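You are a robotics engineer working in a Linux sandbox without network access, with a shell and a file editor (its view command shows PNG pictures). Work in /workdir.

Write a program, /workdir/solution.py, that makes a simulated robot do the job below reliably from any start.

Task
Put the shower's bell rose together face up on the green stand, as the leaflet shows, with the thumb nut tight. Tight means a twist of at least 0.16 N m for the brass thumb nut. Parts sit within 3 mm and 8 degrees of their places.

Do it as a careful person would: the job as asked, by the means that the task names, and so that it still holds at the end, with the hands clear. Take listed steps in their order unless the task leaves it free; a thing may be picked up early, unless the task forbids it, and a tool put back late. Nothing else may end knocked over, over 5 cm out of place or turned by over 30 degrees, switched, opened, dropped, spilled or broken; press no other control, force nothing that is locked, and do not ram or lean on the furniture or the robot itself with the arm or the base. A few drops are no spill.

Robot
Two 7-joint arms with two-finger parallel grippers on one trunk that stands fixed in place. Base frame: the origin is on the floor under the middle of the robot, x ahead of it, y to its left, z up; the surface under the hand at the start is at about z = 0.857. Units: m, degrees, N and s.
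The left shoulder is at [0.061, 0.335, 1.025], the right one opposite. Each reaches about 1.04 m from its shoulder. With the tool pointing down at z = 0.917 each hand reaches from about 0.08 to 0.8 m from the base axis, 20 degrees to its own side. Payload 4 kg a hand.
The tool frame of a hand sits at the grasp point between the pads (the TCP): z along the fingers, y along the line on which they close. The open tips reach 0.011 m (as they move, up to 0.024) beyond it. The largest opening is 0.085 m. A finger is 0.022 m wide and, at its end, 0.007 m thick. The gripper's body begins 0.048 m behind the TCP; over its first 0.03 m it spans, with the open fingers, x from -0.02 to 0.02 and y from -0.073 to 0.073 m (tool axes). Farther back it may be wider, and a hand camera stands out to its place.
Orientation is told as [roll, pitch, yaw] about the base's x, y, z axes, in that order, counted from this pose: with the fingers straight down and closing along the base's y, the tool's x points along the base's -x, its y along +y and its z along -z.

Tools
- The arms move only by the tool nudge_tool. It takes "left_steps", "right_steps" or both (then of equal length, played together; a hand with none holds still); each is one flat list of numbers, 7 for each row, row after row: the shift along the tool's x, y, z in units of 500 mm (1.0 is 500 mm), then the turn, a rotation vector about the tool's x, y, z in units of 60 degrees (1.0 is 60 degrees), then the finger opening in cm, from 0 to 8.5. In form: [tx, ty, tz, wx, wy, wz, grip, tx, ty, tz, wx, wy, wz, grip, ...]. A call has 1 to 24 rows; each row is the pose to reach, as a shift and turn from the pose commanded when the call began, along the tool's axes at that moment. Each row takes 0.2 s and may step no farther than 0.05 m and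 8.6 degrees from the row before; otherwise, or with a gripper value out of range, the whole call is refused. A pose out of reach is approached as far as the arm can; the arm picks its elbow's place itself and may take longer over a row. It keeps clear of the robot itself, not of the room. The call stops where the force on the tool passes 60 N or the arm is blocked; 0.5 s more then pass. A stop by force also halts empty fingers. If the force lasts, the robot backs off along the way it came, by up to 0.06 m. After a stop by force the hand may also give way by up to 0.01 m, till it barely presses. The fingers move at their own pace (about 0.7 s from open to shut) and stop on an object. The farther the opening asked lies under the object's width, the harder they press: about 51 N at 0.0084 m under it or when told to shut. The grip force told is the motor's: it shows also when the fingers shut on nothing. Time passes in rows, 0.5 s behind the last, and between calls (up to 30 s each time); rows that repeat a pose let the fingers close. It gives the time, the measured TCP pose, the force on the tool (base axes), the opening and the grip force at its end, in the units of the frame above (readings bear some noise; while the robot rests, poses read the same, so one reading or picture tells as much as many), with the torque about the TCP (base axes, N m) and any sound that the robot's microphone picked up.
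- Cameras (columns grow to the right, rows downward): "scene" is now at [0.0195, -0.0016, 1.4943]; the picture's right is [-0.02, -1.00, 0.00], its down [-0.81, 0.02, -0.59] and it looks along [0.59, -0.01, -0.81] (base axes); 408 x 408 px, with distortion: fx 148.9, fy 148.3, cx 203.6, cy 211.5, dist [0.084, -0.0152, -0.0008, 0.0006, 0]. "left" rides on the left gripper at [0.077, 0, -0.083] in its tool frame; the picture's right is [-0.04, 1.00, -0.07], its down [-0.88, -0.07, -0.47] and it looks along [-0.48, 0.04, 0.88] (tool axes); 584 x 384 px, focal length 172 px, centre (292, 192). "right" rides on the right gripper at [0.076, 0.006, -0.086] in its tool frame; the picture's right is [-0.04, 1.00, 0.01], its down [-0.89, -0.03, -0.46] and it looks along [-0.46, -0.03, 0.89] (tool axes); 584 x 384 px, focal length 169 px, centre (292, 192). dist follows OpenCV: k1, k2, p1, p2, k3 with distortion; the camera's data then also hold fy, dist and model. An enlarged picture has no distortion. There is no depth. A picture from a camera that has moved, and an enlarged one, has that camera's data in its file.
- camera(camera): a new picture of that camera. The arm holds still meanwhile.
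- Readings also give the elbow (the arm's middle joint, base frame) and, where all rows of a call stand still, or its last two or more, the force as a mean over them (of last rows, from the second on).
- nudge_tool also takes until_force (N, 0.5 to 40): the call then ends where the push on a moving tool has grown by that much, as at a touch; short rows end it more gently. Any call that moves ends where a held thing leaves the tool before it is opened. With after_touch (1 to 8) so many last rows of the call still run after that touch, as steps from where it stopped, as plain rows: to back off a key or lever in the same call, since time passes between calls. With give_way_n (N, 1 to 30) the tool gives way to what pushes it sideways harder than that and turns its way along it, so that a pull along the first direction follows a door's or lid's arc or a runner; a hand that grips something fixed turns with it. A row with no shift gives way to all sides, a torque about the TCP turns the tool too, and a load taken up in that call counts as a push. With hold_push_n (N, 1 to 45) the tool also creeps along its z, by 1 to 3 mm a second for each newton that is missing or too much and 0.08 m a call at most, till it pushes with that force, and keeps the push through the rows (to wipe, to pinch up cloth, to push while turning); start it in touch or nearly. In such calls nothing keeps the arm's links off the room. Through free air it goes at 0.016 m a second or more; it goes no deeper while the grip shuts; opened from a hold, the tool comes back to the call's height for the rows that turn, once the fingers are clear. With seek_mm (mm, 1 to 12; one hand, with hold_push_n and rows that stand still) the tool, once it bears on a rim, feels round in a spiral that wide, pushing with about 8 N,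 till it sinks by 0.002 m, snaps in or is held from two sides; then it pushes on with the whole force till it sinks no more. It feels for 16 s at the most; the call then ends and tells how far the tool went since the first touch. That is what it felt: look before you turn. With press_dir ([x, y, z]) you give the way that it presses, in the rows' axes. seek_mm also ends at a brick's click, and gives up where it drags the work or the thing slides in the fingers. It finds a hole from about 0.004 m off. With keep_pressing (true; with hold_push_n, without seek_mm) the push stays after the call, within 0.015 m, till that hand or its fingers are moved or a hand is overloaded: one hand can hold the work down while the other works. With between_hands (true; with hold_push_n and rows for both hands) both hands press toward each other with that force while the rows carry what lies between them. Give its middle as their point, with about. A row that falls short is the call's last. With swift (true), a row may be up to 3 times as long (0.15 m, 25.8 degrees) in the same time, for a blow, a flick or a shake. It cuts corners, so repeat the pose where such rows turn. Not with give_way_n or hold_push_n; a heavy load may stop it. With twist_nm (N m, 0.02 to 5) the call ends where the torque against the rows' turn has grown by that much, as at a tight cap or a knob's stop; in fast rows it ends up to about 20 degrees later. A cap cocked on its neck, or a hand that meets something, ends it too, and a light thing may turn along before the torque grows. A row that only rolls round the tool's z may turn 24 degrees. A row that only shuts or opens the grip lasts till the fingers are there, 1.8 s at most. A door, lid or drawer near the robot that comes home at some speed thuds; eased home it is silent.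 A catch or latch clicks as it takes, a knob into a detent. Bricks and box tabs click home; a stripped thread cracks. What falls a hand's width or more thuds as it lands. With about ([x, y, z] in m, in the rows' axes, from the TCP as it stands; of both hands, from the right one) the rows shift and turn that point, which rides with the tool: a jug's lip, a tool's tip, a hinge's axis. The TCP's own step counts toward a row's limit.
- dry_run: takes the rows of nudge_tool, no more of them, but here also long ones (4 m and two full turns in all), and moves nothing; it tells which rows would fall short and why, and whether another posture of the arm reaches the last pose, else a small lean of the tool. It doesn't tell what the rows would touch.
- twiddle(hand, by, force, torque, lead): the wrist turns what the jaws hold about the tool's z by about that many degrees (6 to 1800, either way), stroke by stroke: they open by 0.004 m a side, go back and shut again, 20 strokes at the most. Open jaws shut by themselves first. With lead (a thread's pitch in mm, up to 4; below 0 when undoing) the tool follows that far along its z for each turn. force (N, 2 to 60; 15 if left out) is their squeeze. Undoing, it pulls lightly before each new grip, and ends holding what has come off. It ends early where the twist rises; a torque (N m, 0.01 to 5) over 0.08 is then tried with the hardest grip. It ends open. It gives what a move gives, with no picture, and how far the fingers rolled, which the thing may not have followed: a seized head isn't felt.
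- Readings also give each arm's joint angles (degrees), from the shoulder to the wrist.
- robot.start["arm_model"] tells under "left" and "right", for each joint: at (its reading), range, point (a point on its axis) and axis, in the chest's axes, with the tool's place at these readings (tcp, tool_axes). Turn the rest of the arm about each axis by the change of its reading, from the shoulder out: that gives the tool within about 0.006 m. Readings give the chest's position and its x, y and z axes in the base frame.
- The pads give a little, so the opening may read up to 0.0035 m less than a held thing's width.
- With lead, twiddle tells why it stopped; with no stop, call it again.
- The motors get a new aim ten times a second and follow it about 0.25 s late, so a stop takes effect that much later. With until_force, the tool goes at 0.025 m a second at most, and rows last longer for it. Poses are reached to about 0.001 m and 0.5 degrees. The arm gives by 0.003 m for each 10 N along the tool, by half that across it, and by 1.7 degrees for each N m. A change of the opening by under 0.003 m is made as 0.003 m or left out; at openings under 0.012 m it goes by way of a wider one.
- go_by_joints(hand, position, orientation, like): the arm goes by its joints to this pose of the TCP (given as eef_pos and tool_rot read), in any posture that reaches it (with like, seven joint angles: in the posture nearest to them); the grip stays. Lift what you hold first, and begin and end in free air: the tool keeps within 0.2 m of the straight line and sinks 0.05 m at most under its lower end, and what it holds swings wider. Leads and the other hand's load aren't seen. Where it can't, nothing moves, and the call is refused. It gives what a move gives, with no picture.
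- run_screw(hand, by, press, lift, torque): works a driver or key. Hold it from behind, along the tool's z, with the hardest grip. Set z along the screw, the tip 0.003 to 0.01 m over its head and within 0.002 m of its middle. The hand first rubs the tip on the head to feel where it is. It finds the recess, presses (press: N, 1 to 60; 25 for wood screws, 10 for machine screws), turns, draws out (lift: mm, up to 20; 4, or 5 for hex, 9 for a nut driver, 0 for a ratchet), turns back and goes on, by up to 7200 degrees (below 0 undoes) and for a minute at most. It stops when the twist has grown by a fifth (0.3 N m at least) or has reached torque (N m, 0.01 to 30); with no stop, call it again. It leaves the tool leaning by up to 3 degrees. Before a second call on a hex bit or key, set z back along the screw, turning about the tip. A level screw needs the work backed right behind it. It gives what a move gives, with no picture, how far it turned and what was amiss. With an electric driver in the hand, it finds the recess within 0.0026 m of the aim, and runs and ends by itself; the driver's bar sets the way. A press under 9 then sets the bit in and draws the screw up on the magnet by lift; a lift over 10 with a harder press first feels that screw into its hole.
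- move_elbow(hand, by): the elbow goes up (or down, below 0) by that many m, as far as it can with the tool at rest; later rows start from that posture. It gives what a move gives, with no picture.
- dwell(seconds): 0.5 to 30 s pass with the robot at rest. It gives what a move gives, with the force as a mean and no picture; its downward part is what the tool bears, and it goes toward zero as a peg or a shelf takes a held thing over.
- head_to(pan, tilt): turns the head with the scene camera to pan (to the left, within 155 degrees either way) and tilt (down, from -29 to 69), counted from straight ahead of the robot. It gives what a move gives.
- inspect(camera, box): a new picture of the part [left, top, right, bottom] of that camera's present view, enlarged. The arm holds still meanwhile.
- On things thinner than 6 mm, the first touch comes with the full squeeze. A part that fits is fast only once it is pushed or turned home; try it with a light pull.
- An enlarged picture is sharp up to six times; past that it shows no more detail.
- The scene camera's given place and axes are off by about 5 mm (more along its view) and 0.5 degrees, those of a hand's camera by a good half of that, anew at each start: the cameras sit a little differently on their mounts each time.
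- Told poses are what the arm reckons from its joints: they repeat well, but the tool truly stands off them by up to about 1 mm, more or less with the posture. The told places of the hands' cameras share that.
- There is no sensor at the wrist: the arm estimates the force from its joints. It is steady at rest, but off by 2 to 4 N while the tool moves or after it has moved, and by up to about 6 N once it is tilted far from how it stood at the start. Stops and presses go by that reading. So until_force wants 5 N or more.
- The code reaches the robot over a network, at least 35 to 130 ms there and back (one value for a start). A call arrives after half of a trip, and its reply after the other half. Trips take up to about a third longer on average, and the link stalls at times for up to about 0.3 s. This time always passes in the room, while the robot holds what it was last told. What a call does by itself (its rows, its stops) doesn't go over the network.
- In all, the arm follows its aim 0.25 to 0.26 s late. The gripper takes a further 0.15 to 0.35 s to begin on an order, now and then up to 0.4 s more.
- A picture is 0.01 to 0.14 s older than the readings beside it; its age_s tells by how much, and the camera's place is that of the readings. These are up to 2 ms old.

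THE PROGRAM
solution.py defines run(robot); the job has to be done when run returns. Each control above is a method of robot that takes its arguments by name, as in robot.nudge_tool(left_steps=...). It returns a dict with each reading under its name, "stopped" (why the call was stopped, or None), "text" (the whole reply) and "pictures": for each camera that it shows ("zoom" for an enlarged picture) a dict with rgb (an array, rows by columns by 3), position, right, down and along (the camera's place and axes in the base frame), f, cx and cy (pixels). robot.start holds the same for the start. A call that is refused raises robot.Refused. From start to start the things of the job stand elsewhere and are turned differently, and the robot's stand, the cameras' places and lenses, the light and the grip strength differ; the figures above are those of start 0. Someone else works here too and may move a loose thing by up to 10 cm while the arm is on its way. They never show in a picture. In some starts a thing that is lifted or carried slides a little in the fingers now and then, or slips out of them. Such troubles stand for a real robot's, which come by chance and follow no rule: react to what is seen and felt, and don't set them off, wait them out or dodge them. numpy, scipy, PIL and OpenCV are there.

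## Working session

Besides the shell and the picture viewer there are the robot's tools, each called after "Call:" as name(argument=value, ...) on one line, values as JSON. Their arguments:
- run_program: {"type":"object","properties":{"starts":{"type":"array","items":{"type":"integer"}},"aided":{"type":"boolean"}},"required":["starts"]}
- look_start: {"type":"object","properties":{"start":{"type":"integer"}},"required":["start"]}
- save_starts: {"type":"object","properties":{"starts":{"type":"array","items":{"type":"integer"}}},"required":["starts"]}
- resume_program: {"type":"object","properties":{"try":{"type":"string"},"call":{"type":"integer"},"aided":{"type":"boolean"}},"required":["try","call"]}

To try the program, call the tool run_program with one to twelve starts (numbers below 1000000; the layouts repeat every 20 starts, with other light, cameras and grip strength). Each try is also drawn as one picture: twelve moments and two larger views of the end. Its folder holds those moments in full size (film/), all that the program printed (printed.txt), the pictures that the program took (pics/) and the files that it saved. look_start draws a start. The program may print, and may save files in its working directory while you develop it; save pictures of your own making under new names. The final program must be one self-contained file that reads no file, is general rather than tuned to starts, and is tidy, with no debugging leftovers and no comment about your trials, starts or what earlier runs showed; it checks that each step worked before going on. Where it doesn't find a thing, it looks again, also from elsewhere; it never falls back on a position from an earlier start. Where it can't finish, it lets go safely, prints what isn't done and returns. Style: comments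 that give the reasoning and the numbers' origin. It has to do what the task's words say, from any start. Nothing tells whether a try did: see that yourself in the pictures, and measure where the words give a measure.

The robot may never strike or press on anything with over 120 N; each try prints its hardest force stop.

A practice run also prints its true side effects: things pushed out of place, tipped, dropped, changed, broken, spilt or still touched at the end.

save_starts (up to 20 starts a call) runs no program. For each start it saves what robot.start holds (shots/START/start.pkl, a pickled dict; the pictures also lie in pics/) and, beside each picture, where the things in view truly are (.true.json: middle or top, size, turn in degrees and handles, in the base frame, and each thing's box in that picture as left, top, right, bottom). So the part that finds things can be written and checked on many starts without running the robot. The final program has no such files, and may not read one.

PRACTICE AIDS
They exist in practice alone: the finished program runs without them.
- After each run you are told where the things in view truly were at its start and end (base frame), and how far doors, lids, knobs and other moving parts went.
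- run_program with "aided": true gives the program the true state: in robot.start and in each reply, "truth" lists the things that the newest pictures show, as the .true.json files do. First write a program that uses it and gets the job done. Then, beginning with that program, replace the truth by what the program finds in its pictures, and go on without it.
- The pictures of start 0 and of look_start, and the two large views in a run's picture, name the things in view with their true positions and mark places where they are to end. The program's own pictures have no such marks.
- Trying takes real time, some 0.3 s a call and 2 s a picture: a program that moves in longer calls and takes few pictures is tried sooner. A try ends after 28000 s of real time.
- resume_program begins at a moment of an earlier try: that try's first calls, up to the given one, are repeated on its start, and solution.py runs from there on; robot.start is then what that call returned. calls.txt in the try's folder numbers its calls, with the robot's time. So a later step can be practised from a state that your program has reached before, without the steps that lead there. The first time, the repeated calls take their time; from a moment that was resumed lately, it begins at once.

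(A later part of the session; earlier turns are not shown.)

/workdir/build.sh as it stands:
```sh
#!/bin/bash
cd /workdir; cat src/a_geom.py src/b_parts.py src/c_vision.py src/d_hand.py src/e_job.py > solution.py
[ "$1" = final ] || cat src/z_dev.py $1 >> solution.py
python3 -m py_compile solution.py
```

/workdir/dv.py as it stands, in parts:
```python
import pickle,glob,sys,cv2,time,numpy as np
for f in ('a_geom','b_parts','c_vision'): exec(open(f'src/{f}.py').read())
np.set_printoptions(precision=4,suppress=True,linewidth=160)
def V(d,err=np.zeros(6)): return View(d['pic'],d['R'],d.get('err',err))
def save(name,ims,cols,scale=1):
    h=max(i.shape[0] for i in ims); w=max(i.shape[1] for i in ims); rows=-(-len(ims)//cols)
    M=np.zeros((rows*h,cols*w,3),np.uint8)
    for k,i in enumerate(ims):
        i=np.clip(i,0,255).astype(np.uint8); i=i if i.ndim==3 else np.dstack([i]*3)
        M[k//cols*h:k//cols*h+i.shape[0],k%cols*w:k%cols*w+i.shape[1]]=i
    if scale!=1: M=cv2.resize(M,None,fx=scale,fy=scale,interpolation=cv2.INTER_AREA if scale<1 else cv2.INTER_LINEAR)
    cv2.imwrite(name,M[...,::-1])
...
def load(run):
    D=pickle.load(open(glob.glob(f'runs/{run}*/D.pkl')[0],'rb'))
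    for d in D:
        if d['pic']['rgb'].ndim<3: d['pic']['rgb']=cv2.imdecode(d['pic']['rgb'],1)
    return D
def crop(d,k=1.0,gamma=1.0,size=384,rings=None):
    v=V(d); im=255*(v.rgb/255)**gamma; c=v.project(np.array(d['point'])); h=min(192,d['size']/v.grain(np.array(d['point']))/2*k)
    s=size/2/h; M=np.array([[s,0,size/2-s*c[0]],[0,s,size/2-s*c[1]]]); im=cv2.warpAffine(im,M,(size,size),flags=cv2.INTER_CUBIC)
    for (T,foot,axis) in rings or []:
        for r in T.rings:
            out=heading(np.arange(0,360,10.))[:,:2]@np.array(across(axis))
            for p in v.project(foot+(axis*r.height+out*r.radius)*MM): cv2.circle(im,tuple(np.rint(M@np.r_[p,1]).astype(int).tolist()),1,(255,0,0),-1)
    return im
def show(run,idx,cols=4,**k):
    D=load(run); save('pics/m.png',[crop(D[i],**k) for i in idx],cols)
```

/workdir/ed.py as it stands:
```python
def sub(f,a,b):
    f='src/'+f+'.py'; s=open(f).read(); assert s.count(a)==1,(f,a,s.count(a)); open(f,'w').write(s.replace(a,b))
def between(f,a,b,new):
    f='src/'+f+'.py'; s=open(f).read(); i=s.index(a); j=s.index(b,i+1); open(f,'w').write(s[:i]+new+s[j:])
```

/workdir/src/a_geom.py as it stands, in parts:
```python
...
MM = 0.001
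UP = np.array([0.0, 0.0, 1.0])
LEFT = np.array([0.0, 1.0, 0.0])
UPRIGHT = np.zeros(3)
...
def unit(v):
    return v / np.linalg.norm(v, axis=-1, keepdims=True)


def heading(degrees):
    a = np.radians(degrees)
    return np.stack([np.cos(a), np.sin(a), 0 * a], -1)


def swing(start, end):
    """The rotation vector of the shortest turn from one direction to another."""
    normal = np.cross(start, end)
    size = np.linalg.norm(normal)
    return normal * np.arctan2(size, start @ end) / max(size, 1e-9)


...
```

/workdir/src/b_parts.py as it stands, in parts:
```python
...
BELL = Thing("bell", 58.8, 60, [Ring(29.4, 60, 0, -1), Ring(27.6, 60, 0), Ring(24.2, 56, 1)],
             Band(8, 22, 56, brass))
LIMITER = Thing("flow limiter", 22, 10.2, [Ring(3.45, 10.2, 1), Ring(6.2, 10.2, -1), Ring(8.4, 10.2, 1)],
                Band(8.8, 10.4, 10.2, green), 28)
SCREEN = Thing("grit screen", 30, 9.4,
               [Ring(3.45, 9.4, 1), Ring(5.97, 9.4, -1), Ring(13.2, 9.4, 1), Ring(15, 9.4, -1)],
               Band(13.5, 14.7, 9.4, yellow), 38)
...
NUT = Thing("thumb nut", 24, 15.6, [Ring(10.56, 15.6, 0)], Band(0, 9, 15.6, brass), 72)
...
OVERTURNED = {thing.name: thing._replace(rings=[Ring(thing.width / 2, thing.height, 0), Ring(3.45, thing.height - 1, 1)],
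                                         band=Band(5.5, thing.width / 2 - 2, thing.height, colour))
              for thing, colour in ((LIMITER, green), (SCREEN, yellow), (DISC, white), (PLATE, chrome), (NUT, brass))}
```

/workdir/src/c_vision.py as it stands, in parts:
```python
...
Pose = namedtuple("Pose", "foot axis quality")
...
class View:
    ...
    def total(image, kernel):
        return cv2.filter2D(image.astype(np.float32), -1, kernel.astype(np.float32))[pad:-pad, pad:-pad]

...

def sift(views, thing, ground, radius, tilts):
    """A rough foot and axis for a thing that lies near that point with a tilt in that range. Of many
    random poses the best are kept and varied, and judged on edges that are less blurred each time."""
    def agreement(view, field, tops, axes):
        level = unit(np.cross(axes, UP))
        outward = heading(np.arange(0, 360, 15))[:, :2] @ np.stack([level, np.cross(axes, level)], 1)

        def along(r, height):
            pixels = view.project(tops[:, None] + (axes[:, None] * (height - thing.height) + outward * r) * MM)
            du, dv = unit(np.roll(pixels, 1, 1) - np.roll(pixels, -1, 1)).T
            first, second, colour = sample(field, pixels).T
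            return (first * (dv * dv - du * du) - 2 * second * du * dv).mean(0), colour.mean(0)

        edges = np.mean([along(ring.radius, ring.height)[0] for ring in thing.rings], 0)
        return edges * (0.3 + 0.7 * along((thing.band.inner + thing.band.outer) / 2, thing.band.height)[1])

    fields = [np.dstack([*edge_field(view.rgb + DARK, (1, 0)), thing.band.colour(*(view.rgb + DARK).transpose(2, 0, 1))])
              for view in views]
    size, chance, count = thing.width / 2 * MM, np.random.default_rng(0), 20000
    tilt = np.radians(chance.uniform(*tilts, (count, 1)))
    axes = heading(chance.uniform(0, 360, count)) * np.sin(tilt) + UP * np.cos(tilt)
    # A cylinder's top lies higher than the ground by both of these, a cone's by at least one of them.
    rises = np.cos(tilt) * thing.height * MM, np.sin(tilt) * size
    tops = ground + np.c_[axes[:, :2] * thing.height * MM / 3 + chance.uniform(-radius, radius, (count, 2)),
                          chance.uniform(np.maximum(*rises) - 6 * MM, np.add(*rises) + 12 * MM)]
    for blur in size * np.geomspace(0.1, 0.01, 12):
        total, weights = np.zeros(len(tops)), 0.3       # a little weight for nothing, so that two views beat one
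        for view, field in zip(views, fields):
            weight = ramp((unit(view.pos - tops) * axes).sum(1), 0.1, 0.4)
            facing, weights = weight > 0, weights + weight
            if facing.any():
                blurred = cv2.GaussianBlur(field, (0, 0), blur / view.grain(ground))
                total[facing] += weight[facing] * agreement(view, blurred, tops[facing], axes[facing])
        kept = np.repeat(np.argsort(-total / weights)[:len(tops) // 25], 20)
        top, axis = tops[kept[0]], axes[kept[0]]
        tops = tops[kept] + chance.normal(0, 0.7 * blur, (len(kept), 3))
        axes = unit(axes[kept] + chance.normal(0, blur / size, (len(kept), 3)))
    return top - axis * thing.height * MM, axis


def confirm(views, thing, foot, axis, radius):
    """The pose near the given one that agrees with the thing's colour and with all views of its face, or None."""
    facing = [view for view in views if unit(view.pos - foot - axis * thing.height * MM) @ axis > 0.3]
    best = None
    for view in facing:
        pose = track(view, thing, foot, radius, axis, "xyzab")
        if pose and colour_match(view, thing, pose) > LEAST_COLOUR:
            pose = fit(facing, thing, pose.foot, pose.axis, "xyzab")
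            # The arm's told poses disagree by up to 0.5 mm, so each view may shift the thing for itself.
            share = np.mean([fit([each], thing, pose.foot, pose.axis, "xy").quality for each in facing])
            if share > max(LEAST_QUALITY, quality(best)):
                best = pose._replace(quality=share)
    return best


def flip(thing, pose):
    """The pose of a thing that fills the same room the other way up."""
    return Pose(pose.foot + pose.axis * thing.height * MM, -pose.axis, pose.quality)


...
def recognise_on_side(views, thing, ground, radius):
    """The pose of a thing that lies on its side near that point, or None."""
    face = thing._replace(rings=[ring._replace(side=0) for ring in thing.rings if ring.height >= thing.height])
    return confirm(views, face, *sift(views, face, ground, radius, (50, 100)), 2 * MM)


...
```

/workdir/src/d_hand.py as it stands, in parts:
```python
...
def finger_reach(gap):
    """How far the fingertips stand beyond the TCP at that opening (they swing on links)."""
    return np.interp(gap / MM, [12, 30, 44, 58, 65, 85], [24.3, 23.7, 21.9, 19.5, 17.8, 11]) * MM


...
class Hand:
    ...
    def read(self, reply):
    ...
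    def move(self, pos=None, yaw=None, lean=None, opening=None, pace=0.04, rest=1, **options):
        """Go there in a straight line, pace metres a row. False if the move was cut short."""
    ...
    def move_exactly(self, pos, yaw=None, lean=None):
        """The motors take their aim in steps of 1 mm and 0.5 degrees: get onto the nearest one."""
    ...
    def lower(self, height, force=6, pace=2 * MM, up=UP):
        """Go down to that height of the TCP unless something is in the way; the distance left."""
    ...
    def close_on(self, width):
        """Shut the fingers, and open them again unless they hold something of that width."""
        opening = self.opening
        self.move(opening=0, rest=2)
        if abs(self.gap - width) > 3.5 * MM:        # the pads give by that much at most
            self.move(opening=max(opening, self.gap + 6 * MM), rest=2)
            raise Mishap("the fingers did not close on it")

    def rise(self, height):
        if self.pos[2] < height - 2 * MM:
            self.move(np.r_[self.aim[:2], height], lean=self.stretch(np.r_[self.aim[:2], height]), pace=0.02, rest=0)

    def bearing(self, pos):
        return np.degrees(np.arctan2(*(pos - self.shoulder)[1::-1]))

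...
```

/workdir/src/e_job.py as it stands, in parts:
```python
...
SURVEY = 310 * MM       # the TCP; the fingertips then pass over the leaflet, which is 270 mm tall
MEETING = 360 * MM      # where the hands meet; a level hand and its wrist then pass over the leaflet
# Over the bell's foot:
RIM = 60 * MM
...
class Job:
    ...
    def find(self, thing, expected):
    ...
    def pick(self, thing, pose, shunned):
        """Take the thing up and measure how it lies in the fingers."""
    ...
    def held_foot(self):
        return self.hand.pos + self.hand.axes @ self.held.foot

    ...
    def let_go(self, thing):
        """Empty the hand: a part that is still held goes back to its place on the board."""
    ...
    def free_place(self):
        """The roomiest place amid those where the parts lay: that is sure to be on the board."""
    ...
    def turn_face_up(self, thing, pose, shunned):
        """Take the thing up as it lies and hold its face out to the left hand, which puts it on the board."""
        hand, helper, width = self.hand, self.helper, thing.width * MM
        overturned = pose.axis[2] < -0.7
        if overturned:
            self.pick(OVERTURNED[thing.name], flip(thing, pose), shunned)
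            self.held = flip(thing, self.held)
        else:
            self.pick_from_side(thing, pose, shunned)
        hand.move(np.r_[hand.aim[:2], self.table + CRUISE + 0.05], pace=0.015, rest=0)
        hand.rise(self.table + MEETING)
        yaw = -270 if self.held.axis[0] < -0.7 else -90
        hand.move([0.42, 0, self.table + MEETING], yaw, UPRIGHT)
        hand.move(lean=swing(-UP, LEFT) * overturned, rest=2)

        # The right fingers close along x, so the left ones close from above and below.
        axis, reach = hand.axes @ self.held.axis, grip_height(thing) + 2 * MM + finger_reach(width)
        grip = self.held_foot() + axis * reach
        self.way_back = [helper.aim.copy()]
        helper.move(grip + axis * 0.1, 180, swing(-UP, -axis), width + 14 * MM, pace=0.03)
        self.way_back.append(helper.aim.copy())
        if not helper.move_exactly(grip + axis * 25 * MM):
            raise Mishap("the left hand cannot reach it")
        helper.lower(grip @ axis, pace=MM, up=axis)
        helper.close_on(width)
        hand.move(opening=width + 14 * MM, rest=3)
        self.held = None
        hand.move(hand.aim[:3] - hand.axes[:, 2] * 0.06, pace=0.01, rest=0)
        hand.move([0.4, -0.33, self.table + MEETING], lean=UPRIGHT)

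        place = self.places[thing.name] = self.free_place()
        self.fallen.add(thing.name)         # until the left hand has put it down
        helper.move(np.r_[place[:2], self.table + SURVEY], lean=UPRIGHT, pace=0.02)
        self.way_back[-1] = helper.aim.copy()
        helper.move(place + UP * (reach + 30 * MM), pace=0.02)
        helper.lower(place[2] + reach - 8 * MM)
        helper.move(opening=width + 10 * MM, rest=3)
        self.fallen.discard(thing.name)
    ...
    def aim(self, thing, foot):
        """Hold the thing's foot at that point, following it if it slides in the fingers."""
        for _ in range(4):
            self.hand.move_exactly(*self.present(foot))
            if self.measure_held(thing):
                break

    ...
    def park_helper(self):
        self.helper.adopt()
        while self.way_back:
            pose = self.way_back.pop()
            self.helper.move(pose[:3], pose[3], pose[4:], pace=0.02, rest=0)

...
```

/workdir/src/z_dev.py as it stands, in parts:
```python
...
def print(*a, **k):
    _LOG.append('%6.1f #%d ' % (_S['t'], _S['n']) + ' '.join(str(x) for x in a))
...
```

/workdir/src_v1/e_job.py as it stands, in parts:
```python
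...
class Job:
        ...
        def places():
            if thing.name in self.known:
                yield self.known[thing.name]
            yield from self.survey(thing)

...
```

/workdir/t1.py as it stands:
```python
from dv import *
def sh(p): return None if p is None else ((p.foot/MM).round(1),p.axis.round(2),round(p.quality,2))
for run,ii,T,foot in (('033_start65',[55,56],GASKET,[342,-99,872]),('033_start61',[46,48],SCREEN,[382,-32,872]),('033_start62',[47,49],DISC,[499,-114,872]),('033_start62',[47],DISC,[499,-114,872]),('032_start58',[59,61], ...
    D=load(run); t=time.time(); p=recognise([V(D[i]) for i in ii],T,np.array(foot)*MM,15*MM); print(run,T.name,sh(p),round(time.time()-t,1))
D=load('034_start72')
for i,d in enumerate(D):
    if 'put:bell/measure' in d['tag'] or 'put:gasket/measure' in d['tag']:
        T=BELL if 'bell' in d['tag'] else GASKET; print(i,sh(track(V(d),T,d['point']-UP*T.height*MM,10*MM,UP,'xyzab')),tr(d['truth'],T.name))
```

View /workdir/runs/036_start62/film.png

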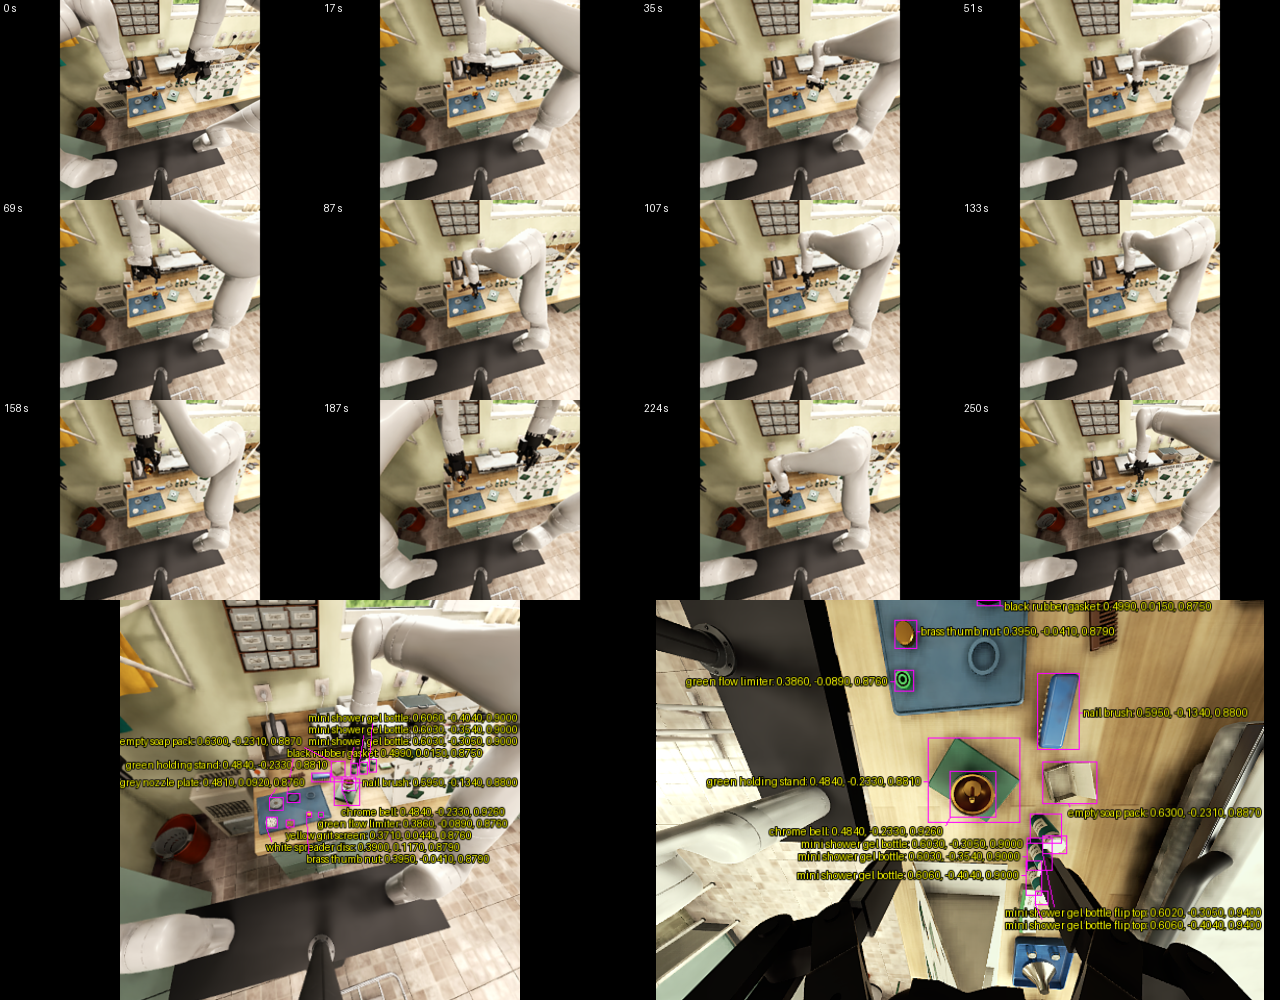

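```bash
cd /workdir; cat > t7.py <<'EOF'
from dv import *
def sh(p): return None if p is None else ((p.foot/MM).round(1),p.axis.round(2),round(float(p.quality),2))
D=load('036_start60'); ii=range(22,27); vs=[V(D[i]) for i in ii]; T=BELL; ground=np.array(D[ii[0]]['point'])-UP*T.width/2*MM
T=T._replace(rings=[r._replace(side=0) for r in T.rings if r.height>=T.height])
for rad in (0.0344,0.034,0.033,0.032,0.03,0.028):
    f,a=sift(vs,T,ground,rad,(50,100)); print(sh(Pose(f,a,0)),sh(confirm(vs,T,f,a,0.002)))
EOF
python3 t7.py
```

```text
(array([522.9, -18.5, 874.8]), array([-0.14, -0.99,  0.02]), 0.0) None
(array([522.7, -18.9, 876.1]), array([-0.14, -0.99,  0.02]), 0.0) None
(array([522.9, -18.1, 874. ]), array([-0.14, -0.99,  0.03]), 0.0) None
(array([523. , -18.2, 874.1]), array([-0.14, -0.99,  0.03]), 0.0) None
(array([523.4, -18.1, 873.7]), array([-0.14, -0.99,  0.03]), 0.0) None
(array([522.4, -19. , 876. ]), array([-0.13, -0.99,  0.03]), 0.0) None
```

```bash
cd /workdir; cat > /tmp/p6.py <<'EOF'
from ed import *
sub('c_vision','''            return (first * (dv * dv - du * du) - 2 * second * du * dv).mean(0), colour.mean(0)

        edges = np.mean([along(ring.radius, ring.height)[0] for ring in thing.rings], 0)
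        return edges * (0.3 + 0.7 * along((thing.band.inner + thing.band.outer) / 2, thing.band.height)[1])
''','''            return first * (dv * dv - du * du) - 2 * second * du * dv, colour.mean(0)

        # Straight edges fit the long sides of an oval, so its worst quarter counts as much as the whole.
        quarters = np.mean([along(ring.radius, ring.height)[0] for ring in thing.rings], 0).reshape(4, 6, -1).mean(1)
        colour = along((thing.band.inner + thing.band.outer) / 2, thing.band.height)[1]
        return (quarters.mean(0) + quarters.min(0)) * (0.3 + 0.7 * colour)
''')
sub('c_vision','heading(np.arange(0, 360, 15))[:, :2] @ np.stack','heading(np.arange(0, 360, 15) - 37.5)[:, :2] @ np.stack')
between('e_job','        hand.rise(self.table + MEETING)\n','        # The right fingers close along x','''        hand.rise(self.table + MEETING)
        hand.move([0.42, 0, self.table + MEETING], -270 if self.held.axis[0] < -0.7 else -90, UPRIGHT, rest=2)
        if overturned:      # higher, so that the level wrist, 0.1 m thick, passes over the leaflet
            hand.move(hand.aim[:3] + UP * 0.09, lean=swing(-UP, LEFT), rest=2)

''')
sub('e_job','''MEETING = 360 * MM      # where the hands meet; a level hand and its wrist then pass over the leaflet
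''','''MEETING = 270 * MM      # where the hands meet; the level left wrist then passes over the boxes
''')
sub('e_job','''        hand.move(hand.aim[:3] - hand.axes[:, 2] * 0.06, pace=0.01, rest=0)
        hand.move([0.4, -0.33, self.table + MEETING], lean=UPRIGHT)
''','''        hand.move(hand.aim[:3] - LEFT * 0.08, pace=0.01, rest=0)
        hand.move([0.4, -0.33, self.table + SURVEY], lean=UPRIGHT)
''')
EOF
PYTHONPATH=. python3 /tmp/p6.py; python3 t7.py; python3 t5.py | grep -v '^\['; python3 t1.py | head -8
```

```text
(array([433.9, -84.4, 904.8]), array([ 0.85,  0.45, -0.27]), 0.0) None
(array([439.7, -83.9, 909. ]), array([ 0.83,  0.5 , -0.25]), 0.0) None
(array([439.5, -84. , 908.9]), array([ 0.83,  0.5 , -0.25]), 0.0) None
(array([429.8, -93.3, 889.4]), array([ 0.81,  0.55, -0.21]), 0.0) None
(array([432.2, -89.9, 894.5]), array([ 0.81,  0.54, -0.21]), 0.0) None
(array([442.9, -79.9, 918.3]), array([ 0.81,  0.51, -0.28]), 0.0) None
60 [456. -70. 860.] (array([462.9, -43.4, 873.6]), array([ 0.01, -0.97,  0.25]), 0.75) None 5.9
61 [311. -30. 869.] (array([340.2, -49.7, 884.2]), array([-0.91,  0.27,  0.31]), 0.78) None 5.3
61 [356.  -9. 869.] None None 4.0
62 [ 500. -165.  868.] (array([ 497.8, -132.9,  876.7]), array([ 0.63, -0.69,  0.35]), 0.63) None 5.6
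62 [ 495. -115.  868.] None None 3.9
62 [ 549. -166.  868.] (array([ 497.8, -133. ,  876.2]), array([ 0.63, -0.69,  0.36]), 0.72) None 6.0
033_start65 gasket (array([340.7, -99.3, 882.9]), array([0.19, 0.23, 0.95]), np.float64(0.63)) 5.5
033_start61 grit screen (array([382.2, -31.8, 880.3]), array([ 0.04, -0.  , -1.  ]), np.float64(0.95)) 5.4
033_start62 spreader disc (array([ 499.7, -113.9,  886.3]), array([-0.  , -0.01, -1.  ]), np.float64(0.99)) 3.1
033_start62 spreader disc (array([ 499.6, -113.8,  887.2]), array([-0.  ,  0.01, -1.  ]), np.float64(1.0)) 0.3
032_start58 nozzle plate (array([463.5, -72.1, 869.5]), array([ 0.  , -0.22,  0.98]), np.float64(0.84)) 0.8
033_start65 spreader disc (array([ 341.6, -277. ,  884.1]), array([0.05, 0.38, 0.92]), np.float64(0.96)) 1.0
033_start63 gasket (array([456.1, -82.1, 859.6]), array([ 0.01, -0.34,  0.94]), np.float64(0.91)) 0.3
033_start60 flow limiter None 1.8
```

```bash
cd /workdir; cat > t8.py <<'EOF'
from dv import *
import dv,inspect
src=open('src/c_vision.py').read(); i=src.index('def sift'); j=src.index('def confirm'); s=src[i:j]
s=s.replace("        total, weights = np.zeros","        tops[-1],axes[-1]=TT,AA\n        total, weights = np.zeros").replace("        kept = np.repeat","        sc=total/weights; near=(np.linalg.norm(tops-TT,axis=1)<0.006)&(axes@AA>0.98); print(round(blur/MM,1),len(sc),'true',sc[-1].round(2),'best',sc[:-1].max().round(2),'cut',np.sort(sc)[-len(sc)//25].round(2),'near',near.sum()-1, tops[sc[:-1].argmax()],axes[sc[:-1].argmax()]); total[-1]=-9\n        kept = np.repeat")
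exec(s)
D=load('036_start60'); ii=range(22,27); vs=[V(D[i]) for i in ii]; T=BELL; ground=np.array(D[ii[0]]['point'])-UP*T.width/2*MM
T=T._replace(rings=[r._replace(side=0) for r in T.rings if r.height>=T.height])
AA=unit(np.r_[np.radians([-12.4,-54.6]),0.21]); TT=np.array([463.3,-44.7,875.7])*MM+AA*0.06
print(ground,TT)
f,a=sift(vs,T,ground,0.0344,(50,100))
save('pics/m.png',[crop(D[i],0.9,size=300,rings=[(T,f,a)]) for i in ii],5)
EOF
python3 t8.py
```

```text
[ 0.4789 -0.0272  0.8601] [ 0.4503 -0.1019  0.8883]
2.9 20000 true 0.05 best 0.1 cut 0.02 near 0 [ 0.5042 -0.0583  0.8968] [-0.2212 -0.9751  0.0125]
2.4 16000 true 0.11 best 0.17 cut 0.06 near 0 [ 0.4819 -0.0494  0.8886] [ 0.8025  0.5369 -0.2603]
1.9 12800 true 0.18 best 0.21 cut 0.1 near 0 [ 0.4895 -0.0506  0.8953] [ 0.8158  0.5115 -0.2698]
1.6 10240 true 0.24 best 0.26 cut 0.18 near 0 [ 0.4871 -0.0565  0.8904] [ 0.8358  0.501  -0.2247]
1.3 8180 true 0.3 best 0.3 cut 0.24 near 0 [ 0.4881 -0.0572  0.8898] [ 0.8235  0.5197 -0.2273]
1.0 6540 true 0.36 best 0.32 cut 0.29 near 0 [ 0.4885 -0.0536  0.895 ] [ 0.8278  0.4968 -0.2607]
0.8 5220 true 0.4 best 0.34 cut 0.31 near 0 [ 0.4882 -0.0567  0.8907] [ 0.8265  0.5174 -0.222 ]
0.7 4160 true 0.44 best 0.35 cut 0.33 near 0 [ 0.486  -0.0565  0.8904] [ 0.8403  0.4706 -0.269 ]
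0.6 3320 true 0.47 best 0.36 cut 0.34 near 0 [ 0.4884 -0.0558  0.8915] [ 0.8283  0.5117 -0.2282]
0.4 2640 true 0.49 best 0.37 cut 0.36 near 0 [ 0.484  -0.0585  0.887 ] [ 0.8465  0.46   -0.2682]
0.4 2100 true 0.5 best 0.38 cut 0.37 near 0 [ 0.4844 -0.0581  0.8875] [ 0.8469  0.4631 -0.2614]
0.3 1680 true 0.51 best 0.4 cut 0.38 near 0 [ 0.4849 -0.0572  0.8887] [ 0.8501  0.4534 -0.268 ]
```

```bash
cd /workdir; nproc; cat > t8.py <<'EOF'
from dv import *
src=open('src/c_vision.py').read(); i=src.index('def sift'); j=src.index('def confirm'); s0=src[i:j]
T=BELL; T=T._replace(rings=[r._replace(side=0) for r in T.rings if r.height>=T.height])
cases=[]
for run,i0 in (('036_start60',29),('036_start61',22),('036_start62',22),('035_start60',22),('035_start61',29)):
    D=load(run); vs=[V(D[i]) for i in range(i0,i0+5)]; ground=np.array(D[i0]['point'])-UP*T.width/2*MM
    p=recognise_on_side(vs,BELL,ground,0.034); cases.append((vs,np.r_[(p.foot+p.axis*0.035)[:2],ground[2]],p))
for name,rep in (('base',[]),('noq',[('quarters.min(0)','0')]),('b06',[('geomspace(0.1','geomspace(0.06')]),('k10',[('// 25], 20','// 10], 8')])):
    s=s0
    for a,b in rep: assert a in s; s=s.replace(a,b)
    exec(s); rng=np.random.default_rng(1); out=[]
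    for vs,g,p in cases:
        ok=0
        for k in range(8):
            f,a=sift(vs,T,g+np.r_[rng.uniform(-.025,.025,2),0],0.0344,(50,100)); ok+=np.linalg.norm(f-p.foot)<0.003
        out.append(int(ok))
    print(name,out)
EOF
python3 t8.py
```

```text
2
base [8, 8, 8, 8, 8]
noq [8, 8, 8, 8, 8]
b06 [8, 8, 8, 8, 8]
k10 [8, 8, 8, 8, 8]
```

```bash
cd /workdir; cat > /tmp/p7.py <<'EOF'
from ed import *
between('c_vision','            return first * (dv * dv - du * du)','    fields = [np.dstack','''            return (first * (dv * dv - du * du) - 2 * second * du * dv).mean(0), colour.mean(0)

        edges = np.mean([along(ring.radius, ring.height)[0] for ring in thing.rings], 0)
        return edges * (0.3 + 0.7 * along((thing.band.inner + thing.band.outer) / 2, thing.band.height)[1])

''')
sub('c_vision','heading(np.arange(0, 360, 15) - 37.5)[:, :2] @ np.stack','heading(np.arange(0, 360, 15))[:, :2] @ np.stack')
EOF
PYTHONPATH=. python3 /tmp/p7.py; cat > src/x_mess.py <<'EOF'

# ---- practice only: lay parts down overturned or on edge before mounting them
_mount = Job.mount
def _on_edge(self, thing, pose, rng):
    global grip_height
    hand, helper, w = self.hand, self.helper, thing.width * MM
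    old = grip_height; grip_height = lambda t: (t.height / 2 + 0.5) * MM
    self.pick(thing, pose, []); grip_height = old
    hand.rise(self.table + 0.25); hand.move([0.42, 0.1, self.table + 0.25], -180, UPRIGHT); hand.move(lean=swing(-UP, LEFT), rest=2)
    grip = self.held_foot() + LEFT * (11 - thing.height / 2 + 1) * MM + UP * (finger_reach(w) - 5 * MM)
    self.way_back = [helper.aim.copy()]
    helper.move(grip + LEFT * 0.05, 270, UPRIGHT, w + 14 * MM); helper.move_exactly(grip + LEFT * 0.02); helper.lower(grip[1], pace=MM, up=LEFT)
    helper.close_on(w); hand.move(opening=w + 10 * MM, rest=3); self.held = None
    hand.move(hand.aim[:3] - LEFT * 0.06); hand.move(hand.aim[:3] - LEFT * 0.15 + UP * 0.06, -90, lean=UPRIGHT); hand.move([0.4, -0.33, self.table + SURVEY])
    place = self.places[thing.name] = self.free_place()
    helper.move(np.r_[place[:2], helper.aim[2]], helper.bearing(place) + rng.uniform(30, 330)); self.way_back.append(helper.aim.copy())
    helper.move(place + UP * 0.06); helper.lower(place[2] + 0.02); helper.move(opening=w + 8 * MM, rest=3); self.park_helper()
def _m(self, thing):
    rng = _S.setdefault('rng', np.random.default_rng(int(self.hand.lens['f'] * 1000)))
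    if thing.name in OVERTURNED:
        pose = self.find(thing, self.places[thing.name])
        try:
            if thing in (LIMITER, SCREEN, NUT) and rng.random() < 0.5:
                _on_edge(self, thing, pose, rng); print('MESS edge', thing.name)
            else:
                old = OVERTURNED[thing.name]; OVERTURNED[thing.name] = thing
                try: self.turn_face_up(thing, flip(thing, pose), [])
                finally: OVERTURNED[thing.name] = old
                print('MESS flip', thing.name)
            self.fallen.add(thing.name)
        except Mishap as e:
            print('MESS failed', e); self.park_helper(); self.let_go(thing)
    _mount(self, thing)
Job.mount = _m
EOF
./build.sh src/x_mess.py
```

```text
(no output)
```

Call:
run_program(starts=[61,63,64,65], aided=true)

```text
start 61: the program ran to its end; ended at 1344 s after 750 calls; force stops 1, the hardest at 67 N; side effects: none; picture: runs/037_start61/film.png
truly, at the start (base frame, m): green holding stand middle [0.351, -0.135, 0.881], turned -10.0 degrees; chrome bell middle [0.369, 0.007, 0.911], turned -112.0 degrees; green flow limiter middle [0.291, 0.008, 0.876], turned -58.0 degrees; yellow grit screen middle [0.262, 0.118, 0.876], turned -128.0 degrees; white spreader disc middle [0.277, 0.171, 0.879], turned -169.0 degrees; black rubber gasket middle [0.344, 0.2, 0.875], turned -174.0 degrees; grey nozzle plate middle [0.338, 0.089, 0.876], turned 51.0 degrees; brass thumb nut middle [0.262, 0.074, 0.879], turned -16.0 degrees; mini shower gel bottle flip top middle [0.511, -0.161, 0.94], turned to -0.0 degrees (shut 0.0, open 150.0); mini shower gel bottle flip top middle [0.514, -0.21, 0.94], turned to -0.0 degrees (shut 0.0, open 150.0);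 mini shower gel bottle flip top middle [0.521, -0.259, 0.94], turned to -0.0 degrees (shut 0.0, open 150.0); mini shower gel bottle middle [0.512, -0.161, 0.9], turned -84.0 degrees; mini shower gel bottle middle [0.515, -0.21, 0.9], turned -84.0 degrees; comb middle [0.488, 0.17, 0.868], turned 100.0 degrees; mini shower gel bottle middle [0.522, -0.259, 0.9], turned -84.0 degrees; empty bulb box middle [0.554, 0.302, 0.943], turned -93.0 degrees
truly, at the end (base frame, m): green holding stand middle [0.351, -0.135, 0.881], turned -10.0 degrees; chrome bell middle [0.351, -0.136, 0.926], turned -132.0 degrees; green flow limiter middle [0.35, -0.135, 0.918], turned -42.0 degrees; yellow grit screen middle [0.35, -0.135, 0.928], turned -95.0 degrees; white spreader disc middle [0.351, -0.135, 0.94], turned -147.0 degrees; black rubber gasket middle [0.35, -0.135, 0.945], turned -178.0 degrees; grey nozzle plate middle [0.35, -0.136, 0.953], turned -20.0 degrees; brass thumb nut middle [0.354, 0.123, 0.879], turned -58.0 degrees; blue parts board middle [0.317, 0.09, 0.871], turned -82.0 degrees; comb middle [0.488, 0.17, 0.868], turned 100.0 degrees; nail brush middle [0.492, 0.01, 0.88], turned 91.0 degrees; empty bulb box middle [0.554, 0.302, 0.943], turned -93.0 degrees; empty soap pack middle [0.533, -0.084, 0.887], turned -64.0 degrees; mini shower gel bottle flip top middle [0.511, -0.161, 0.94], turned to -0.0 degrees (shut 0.0, open 150.0); teal guest towel middle [0.436, 0.737, 1.298], its own corners [[0.479, 0.601, 1.178], [0.438, 0.853, 1.186], [0.41, 0.868, 1.179], [0.43, 0.612, 1.188]], 14% lying open; mini shower gel bottle middle [0.512, -0.161, 0.9], turned -84.0 degrees
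truly, parts that move: mini shower gel bottle flip top turns from 0 (shut) to 150 (open) degrees: -0 at the start, -0 to -0 on the way, -0 at the end; mini shower gel bottle flip top turns from 0 (shut) to 150 (open) degrees: -0 at the start, -0 to -0 on the way, -0 at the end; mini shower gel bottle flip top turns from 0 (shut) to 150 (open) degrees: -0 at the start, -0 to -0 on the way, -0 at the end; left top bench drawer slides from 0 (shut) to 400 (open) mm: 0 at the start, 0 to 0 on the way, 0 at the end; mini shower gel bottle flip top turns from 0 (shut) to 150 (open) degrees: -0 at the start, -0 to -0 on the way, -0 at the end
 did not close on it.
1245.6 #694 The thumb nut: the fingers did not close on it.
1269.5 #707 The thumb nut: the fingers did not close on it.
1292.7 #721 The thumb nut: the fingers did not close on it.
1308.0 #730 The thumb nut: it is no longer where it was.
1324.0 #739 The thumb nut: it is no longer where it was.
1340.6 #748 The thumb nut: it is no longer where it was.
1342.2 #749 Stopped: the thumb nut is not in its place after eight tries. Not done: mounting the thumb nut, tightening the nut.

start 63: the program ran to its end; ended at 391 s after 227 calls; force stops 1, the hardest at 69 N; side effects: none; picture: runs/037_start63/film.png
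truly, at the start (base frame, m): green holding stand middle [0.472, -0.181, 0.867], turned 179.0 degrees; chrome bell middle [0.441, -0.022, 0.897], turned -80.0 degrees; green flow limiter middle [0.353, -0.02, 0.862], turned -84.0 degrees; yellow grit screen middle [0.364, 0.094, 0.862], turned 107.0 degrees; white spreader disc middle [0.358, 0.152, 0.865], turned 37.0 degrees; black rubber gasket middle [0.443, 0.059, 0.861], turned -39.0 degrees; grey nozzle plate middle [0.434, 0.136, 0.862], turned -137.0 degrees; brass thumb nut middle [0.358, 0.019, 0.865], turned -25.0 degrees; mini shower gel bottle flip top middle [0.564, -0.214, 0.926], turned to -0.0 degrees (shut 0.0, open 150.0); mini shower gel bottle flip top middle [0.562, -0.263, 0.926], turned to -0.0 degrees (shut 0.0, open 150.0); mini shower gel bottle flip top middle [0.563, -0.313, 0.926], turned to -0.0 degrees (shut 0.0, open 150.0); mini shower gel bottle middle [0.565, -0.214, 0.886], turned -90.0 degrees; mini shower gel bottle middle [0.563, -0.263, 0.886], turned -90.0 degrees; mini shower gel bottle middle [0.564, -0.313, 0.886], turned -90.0 degrees; empty soap pack middle [0.595, -0.141, 0.873], turned -70.0 degrees; blue parts board middle [0.397, 0.066, 0.857], turned -87.0 degrees
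truly, at the end (base frame, m): green holding stand middle [0.472, -0.181, 0.867], turned 179.0 degrees; chrome bell middle [0.472, -0.181, 0.911], turned -65.0 degrees; green flow limiter middle [0.377, -0.002, 0.867], turned 148.0 degrees; yellow grit screen middle [0.364, 0.084, 0.862], turned 107.0 degrees; white spreader disc middle [0.358, 0.143, 0.865], turned 38.0 degrees; black rubber gasket middle [0.442, 0.047, 0.861], turned -39.0 degrees; grey nozzle plate middle [0.434, 0.127, 0.862], turned -137.0 degrees; brass thumb nut middle [0.357, 0.009, 0.865], turned -25.0 degrees; blue parts board middle [0.396, 0.054, 0.857], turned -87.0 degrees; nail brush middle [0.564, -0.042, 0.866], turned 85.0 degrees; mini shower gel bottle flip top middle [0.564, -0.214, 0.926], turned to -0.0 degrees (shut 0.0, open 150.0); mini shower gel bottle flip top middle [0.562, -0.263, 0.926], turned to -0.0 degrees (shut 0.0, open 150.0); mini shower gel bottle middle [0.565, -0.214, 0.886], turned -90.0 degrees; empty soap pack middle [0.595, -0.141, 0.873], turned -70.0 degrees; comb middle [0.579, 0.117, 0.854], turned 94.0 degrees; teal guest towel middle [0.591, 0.687, 1.283], its own corners [[0.619, 0.546, 1.164], [0.607, 0.802, 1.172], [0.58, 0.819, 1.164], [0.572, 0.563, 1.174]], 14% lying open
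truly, parts that move: mini shower gel bottle flip top turns from 0 (shut) to 150 (open) degrees: -0 at the start, -0 to -0 on the way, -0 at the end; mini shower gel bottle flip top turns from 0 (shut) to 150 (open) degrees: -0 at the start, -0 to -0 on the way, -0 at the end; mini shower gel bottle flip top turns from 0 (shut) to 150 (open) degrees: -0 at the start, -0 to -0 on the way, -0 at the end; left top bench drawer slides from 0 (shut) to 400 (open) mm: 0 at the start, 0 to 0 on the way, 0 at the end; mini shower gel bottle flip top turns from 0 (shut) to 150 (open) degrees: -0 at the start, -0 to -0 on the way, -0 at the end
 291.5 #182 The flow limiter: something is in the fingers' way.
 379.9 #227 Stopped: I cannot find the flow limiter. Not done: mounting the flow limiter, mounting the grit screen, mounting the spreader disc, mounting the gas

start 64: the program ran to its end; ended at 1802 s after 993 calls; force stops 2, the hardest at 63 N; side effects: rose nut on the floor; picture: runs/037_start64/film.png
truly, at the start (base frame, m): green holding stand middle [0.477, -0.193, 0.878], turned 96.0 degrees; chrome bell middle [0.464, 0.02, 0.908], turned -71.0 degrees; green flow limiter middle [0.367, -0.021, 0.873], turned -65.0 degrees; yellow grit screen middle [0.332, 0.111, 0.873], turned 30.0 degrees; white spreader disc middle [0.318, 0.176, 0.876], turned 64.0 degrees; black rubber gasket middle [0.401, 0.202, 0.872], turned -45.0 degrees; grey nozzle plate middle [0.432, 0.131, 0.873], turned -117.0 degrees; brass thumb nut middle [0.371, 0.06, 0.876], turned 87.0 degrees; blue parts board middle [0.405, 0.098, 0.868], turned -77.0 degrees; comb middle [0.572, 0.134, 0.865], turned 98.0 degrees; empty bulb box middle [0.643, 0.263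, 0.94], turned -95.0 degrees; nail brush middle [0.569, -0.027, 0.877], turned 89.0 degrees; mini shower gel bottle flip top middle [0.582, -0.198, 0.936], turned to -0.0 degrees (shut 0.0, open 150.0); mini shower gel bottle flip top middle [0.584, -0.247, 0.936], turned to -0.0 degrees (shut 0.0, open 150.0); mini shower gel bottle flip top middle [0.589, -0.297, 0.936], turned to -0.0 degrees (shut 0.0, open 150.0); mini shower gel bottle middle [0.583, -0.198, 0.897], turned -86.0 degrees
truly, at the end (base frame, m): green holding stand middle [0.477, -0.193, 0.878], turned 96.0 degrees; chrome bell middle [0.477, -0.193, 0.922], turned -84.0 degrees; green flow limiter middle [0.476, -0.193, 0.915], turned 34.0 degrees; yellow grit screen middle [0.476, -0.193, 0.924], turned 108.0 degrees; white spreader disc middle [0.476, -0.194, 0.936], turned 140.0 degrees; black rubber gasket middle [0.476, -0.193, 0.942], turned -44.0 degrees; grey nozzle plate middle [0.476, -0.193, 0.95], turned -140.0 degrees; brass thumb nut middle [0.263, -2.119, 0.014], turned 79.0 degrees; mini shower gel bottle flip top middle [0.582, -0.198, 0.936], turned to -0.0 degrees (shut 0.0, open 150.0); mini shower gel bottle flip top middle [0.584, -0.247, 0.936], turned to -0.0 degrees (shut 0.0, open 150.0); mini shower gel bottle flip top middle [0.589, -0.297, 0.936], turned to -0.0 degrees (shut 0.0, open 150.0); mini shower gel bottle middle [0.583, -0.198, 0.897], turned -86.0 degrees; mini shower gel bottle middle [0.584, -0.247, 0.897], turned -86.0 degrees; mini shower gel bottle middle [0.59, -0.297, 0.897], turned -86.0 degrees; empty soap pack middle [0.607, -0.123, 0.883], turned -66.0 degrees; nail brush middle [0.569, -0.027, 0.877], turned 89.0 degrees
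truly, parts that move: mini shower gel bottle flip top turns from 0 (shut) to 150 (open) degrees: -0 at the start, -0 to -0 on the way, -0 at the end; mini shower gel bottle flip top turns from 0 (shut) to 150 (open) degrees: -0 at the start, -0 to -0 on the way, -0 at the end; mini shower gel bottle flip top turns from 0 (shut) to 150 (open) degrees: -0 at the start, -0 to -0 on the way, -0 at the end; left top bench drawer slides from 0 (shut) to 400 (open) mm: 0 at the start, 0 to 0 on the way, 0 at the end; mini shower gel bottle flip top turns from 0 (shut) to 150 (open) degrees: -0 at the start, -0 to -0 on the way, -0 at the end; left second bench drawer slides from 0 (shut) to 400 (open) mm: 0 at the start, 0 to 0 on the way, 0 at the end
1384.5 #746 The thumb nut: it slipped out of the fingers.
1409.2 #760 The thumb nut: the fingers did not close on it.
1526.5 #873 The thumb nut: it does not go into its place.
1773.8 #977 The thumb nut: it slipped out of the fingers.
1798.9 #991 The thumb nut: it slipped out of the fingers.
1800.0 #992 Stopped: it slipped out of the fingers. Not done: mounting the thumb nut, tightening the nut.

start 65: the program ran to its end; ended at 845 s after 443 calls; force stops 0; side effects: rose screen is still touched; picture: runs/037_start65/film.png
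truly, at the start (base frame, m): green holding stand middle [0.357, -0.354, 0.885], turned 83.0 degrees; chrome bell middle [0.351, -0.212, 0.915], turned -70.0 degrees; green flow limiter middle [0.265, -0.225, 0.88], turned -46.0 degrees; yellow grit screen middle [0.271, -0.067, 0.879], turned -128.0 degrees; white spreader disc middle [0.284, -0.006, 0.882], turned 170.0 degrees; black rubber gasket middle [0.345, -0.042, 0.878], turned 180.0 degrees; grey nozzle plate middle [0.327, -0.116, 0.879], turned 10.0 degrees; brass thumb nut middle [0.269, -0.165, 0.883], turned 59.0 degrees; blue parts board middle [0.318, -0.119, 0.875], turned -94.0 degrees; mini shower gel bottle flip top middle [0.473, -0.377, 0.943], turned to -0.0 degrees (shut 0.0, open 150.0); mini shower gel bottle flip top middle [0.468, -0.426, 0.943], turned to -0.0 degrees (shut 0.0, open 150.0); comb middle [0.508, -0.047, 0.872], turned 90.0 degrees; mini shower gel bottle flip top middle [0.466, -0.476, 0.943], turned to -0.0 degrees (shut 0.0, open 150.0); mini shower gel bottle middle [0.474, -0.377, 0.903], turned -94.0 degrees; nail brush middle [0.521, -0.2, 0.884], turned 63.0 degrees; mini shower gel bottle middle [0.468, -0.426, 0.903], turned -94.0 degrees
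truly, at the end (base frame, m): green holding stand middle [0.387, -0.364, 0.885], turned 82.0 degrees; chrome bell middle [0.387, -0.364, 0.929], turned -99.0 degrees; green flow limiter middle [0.386, -0.364, 0.922], turned -6.0 degrees; yellow grit screen middle [0.132, -0.07, 0.754], turned -155.0 degrees; white spreader disc middle [0.284, -0.006, 0.882], turned 170.0 degrees; black rubber gasket middle [0.345, -0.042, 0.878], turned 180.0 degrees; grey nozzle plate middle [0.327, -0.117, 0.879], turned 10.0 degrees; brass thumb nut middle [0.269, -0.165, 0.883], turned 59.0 degrees; mini shower gel bottle flip top middle [0.473, -0.377, 0.943], turned to -0.0 degrees (shut 0.0, open 150.0); mini shower gel bottle flip top middle [0.468, -0.426, 0.943], turned to -0.0 degrees (shut 0.0, open 150.0); mini shower gel bottle flip top middle [0.466, -0.476, 0.943], turned to -0.0 degrees (shut 0.0, open 150.0); mini shower gel bottle middle [0.474, -0.377, 0.903], turned -94.0 degrees; mini shower gel bottle middle [0.468, -0.426, 0.903], turned -94.0 degrees; mini shower gel bottle middle [0.467, -0.476, 0.903], turned -94.0 degrees; empty soap pack middle [0.508, -0.306, 0.89], turned -74.0 degrees; boxed guest soap middle [0.46, -0.551, 0.877], turned -97.0 degrees
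truly, parts that move: mini shower gel bottle flip top turns from 0 (shut) to 150 (open) degrees: -0 at the start, -0 to -0 on the way, -0 at the end; mini shower gel bottle flip top turns from 0 (shut) to 150 (open) degrees: -0 at the start, -0 to -0 on the way, -0 at the end; mini shower gel bottle flip top turns from 0 (shut) to 150 (open) degrees: -0 at the start, -0 to -0 on the way, -0 at the end; mini shower gel bottle flip top turns from 0 (shut) to 150 (open) degrees: -0 at the start, -0 to -0 on the way, -0 at the end; left top bench drawer slides from 0 (shut) to 400 (open) mm: 0 at the start, 0 to 0 on the way, 0 at the end
 677.4 #374 The grit screen: the fingers did not close on it.
 827.8 #442 Stopped: I cannot find the grit screen. Not done: mounting the grit screen, mounting the spreader disc, mounting the gasket, mounting the nozzle pla
```

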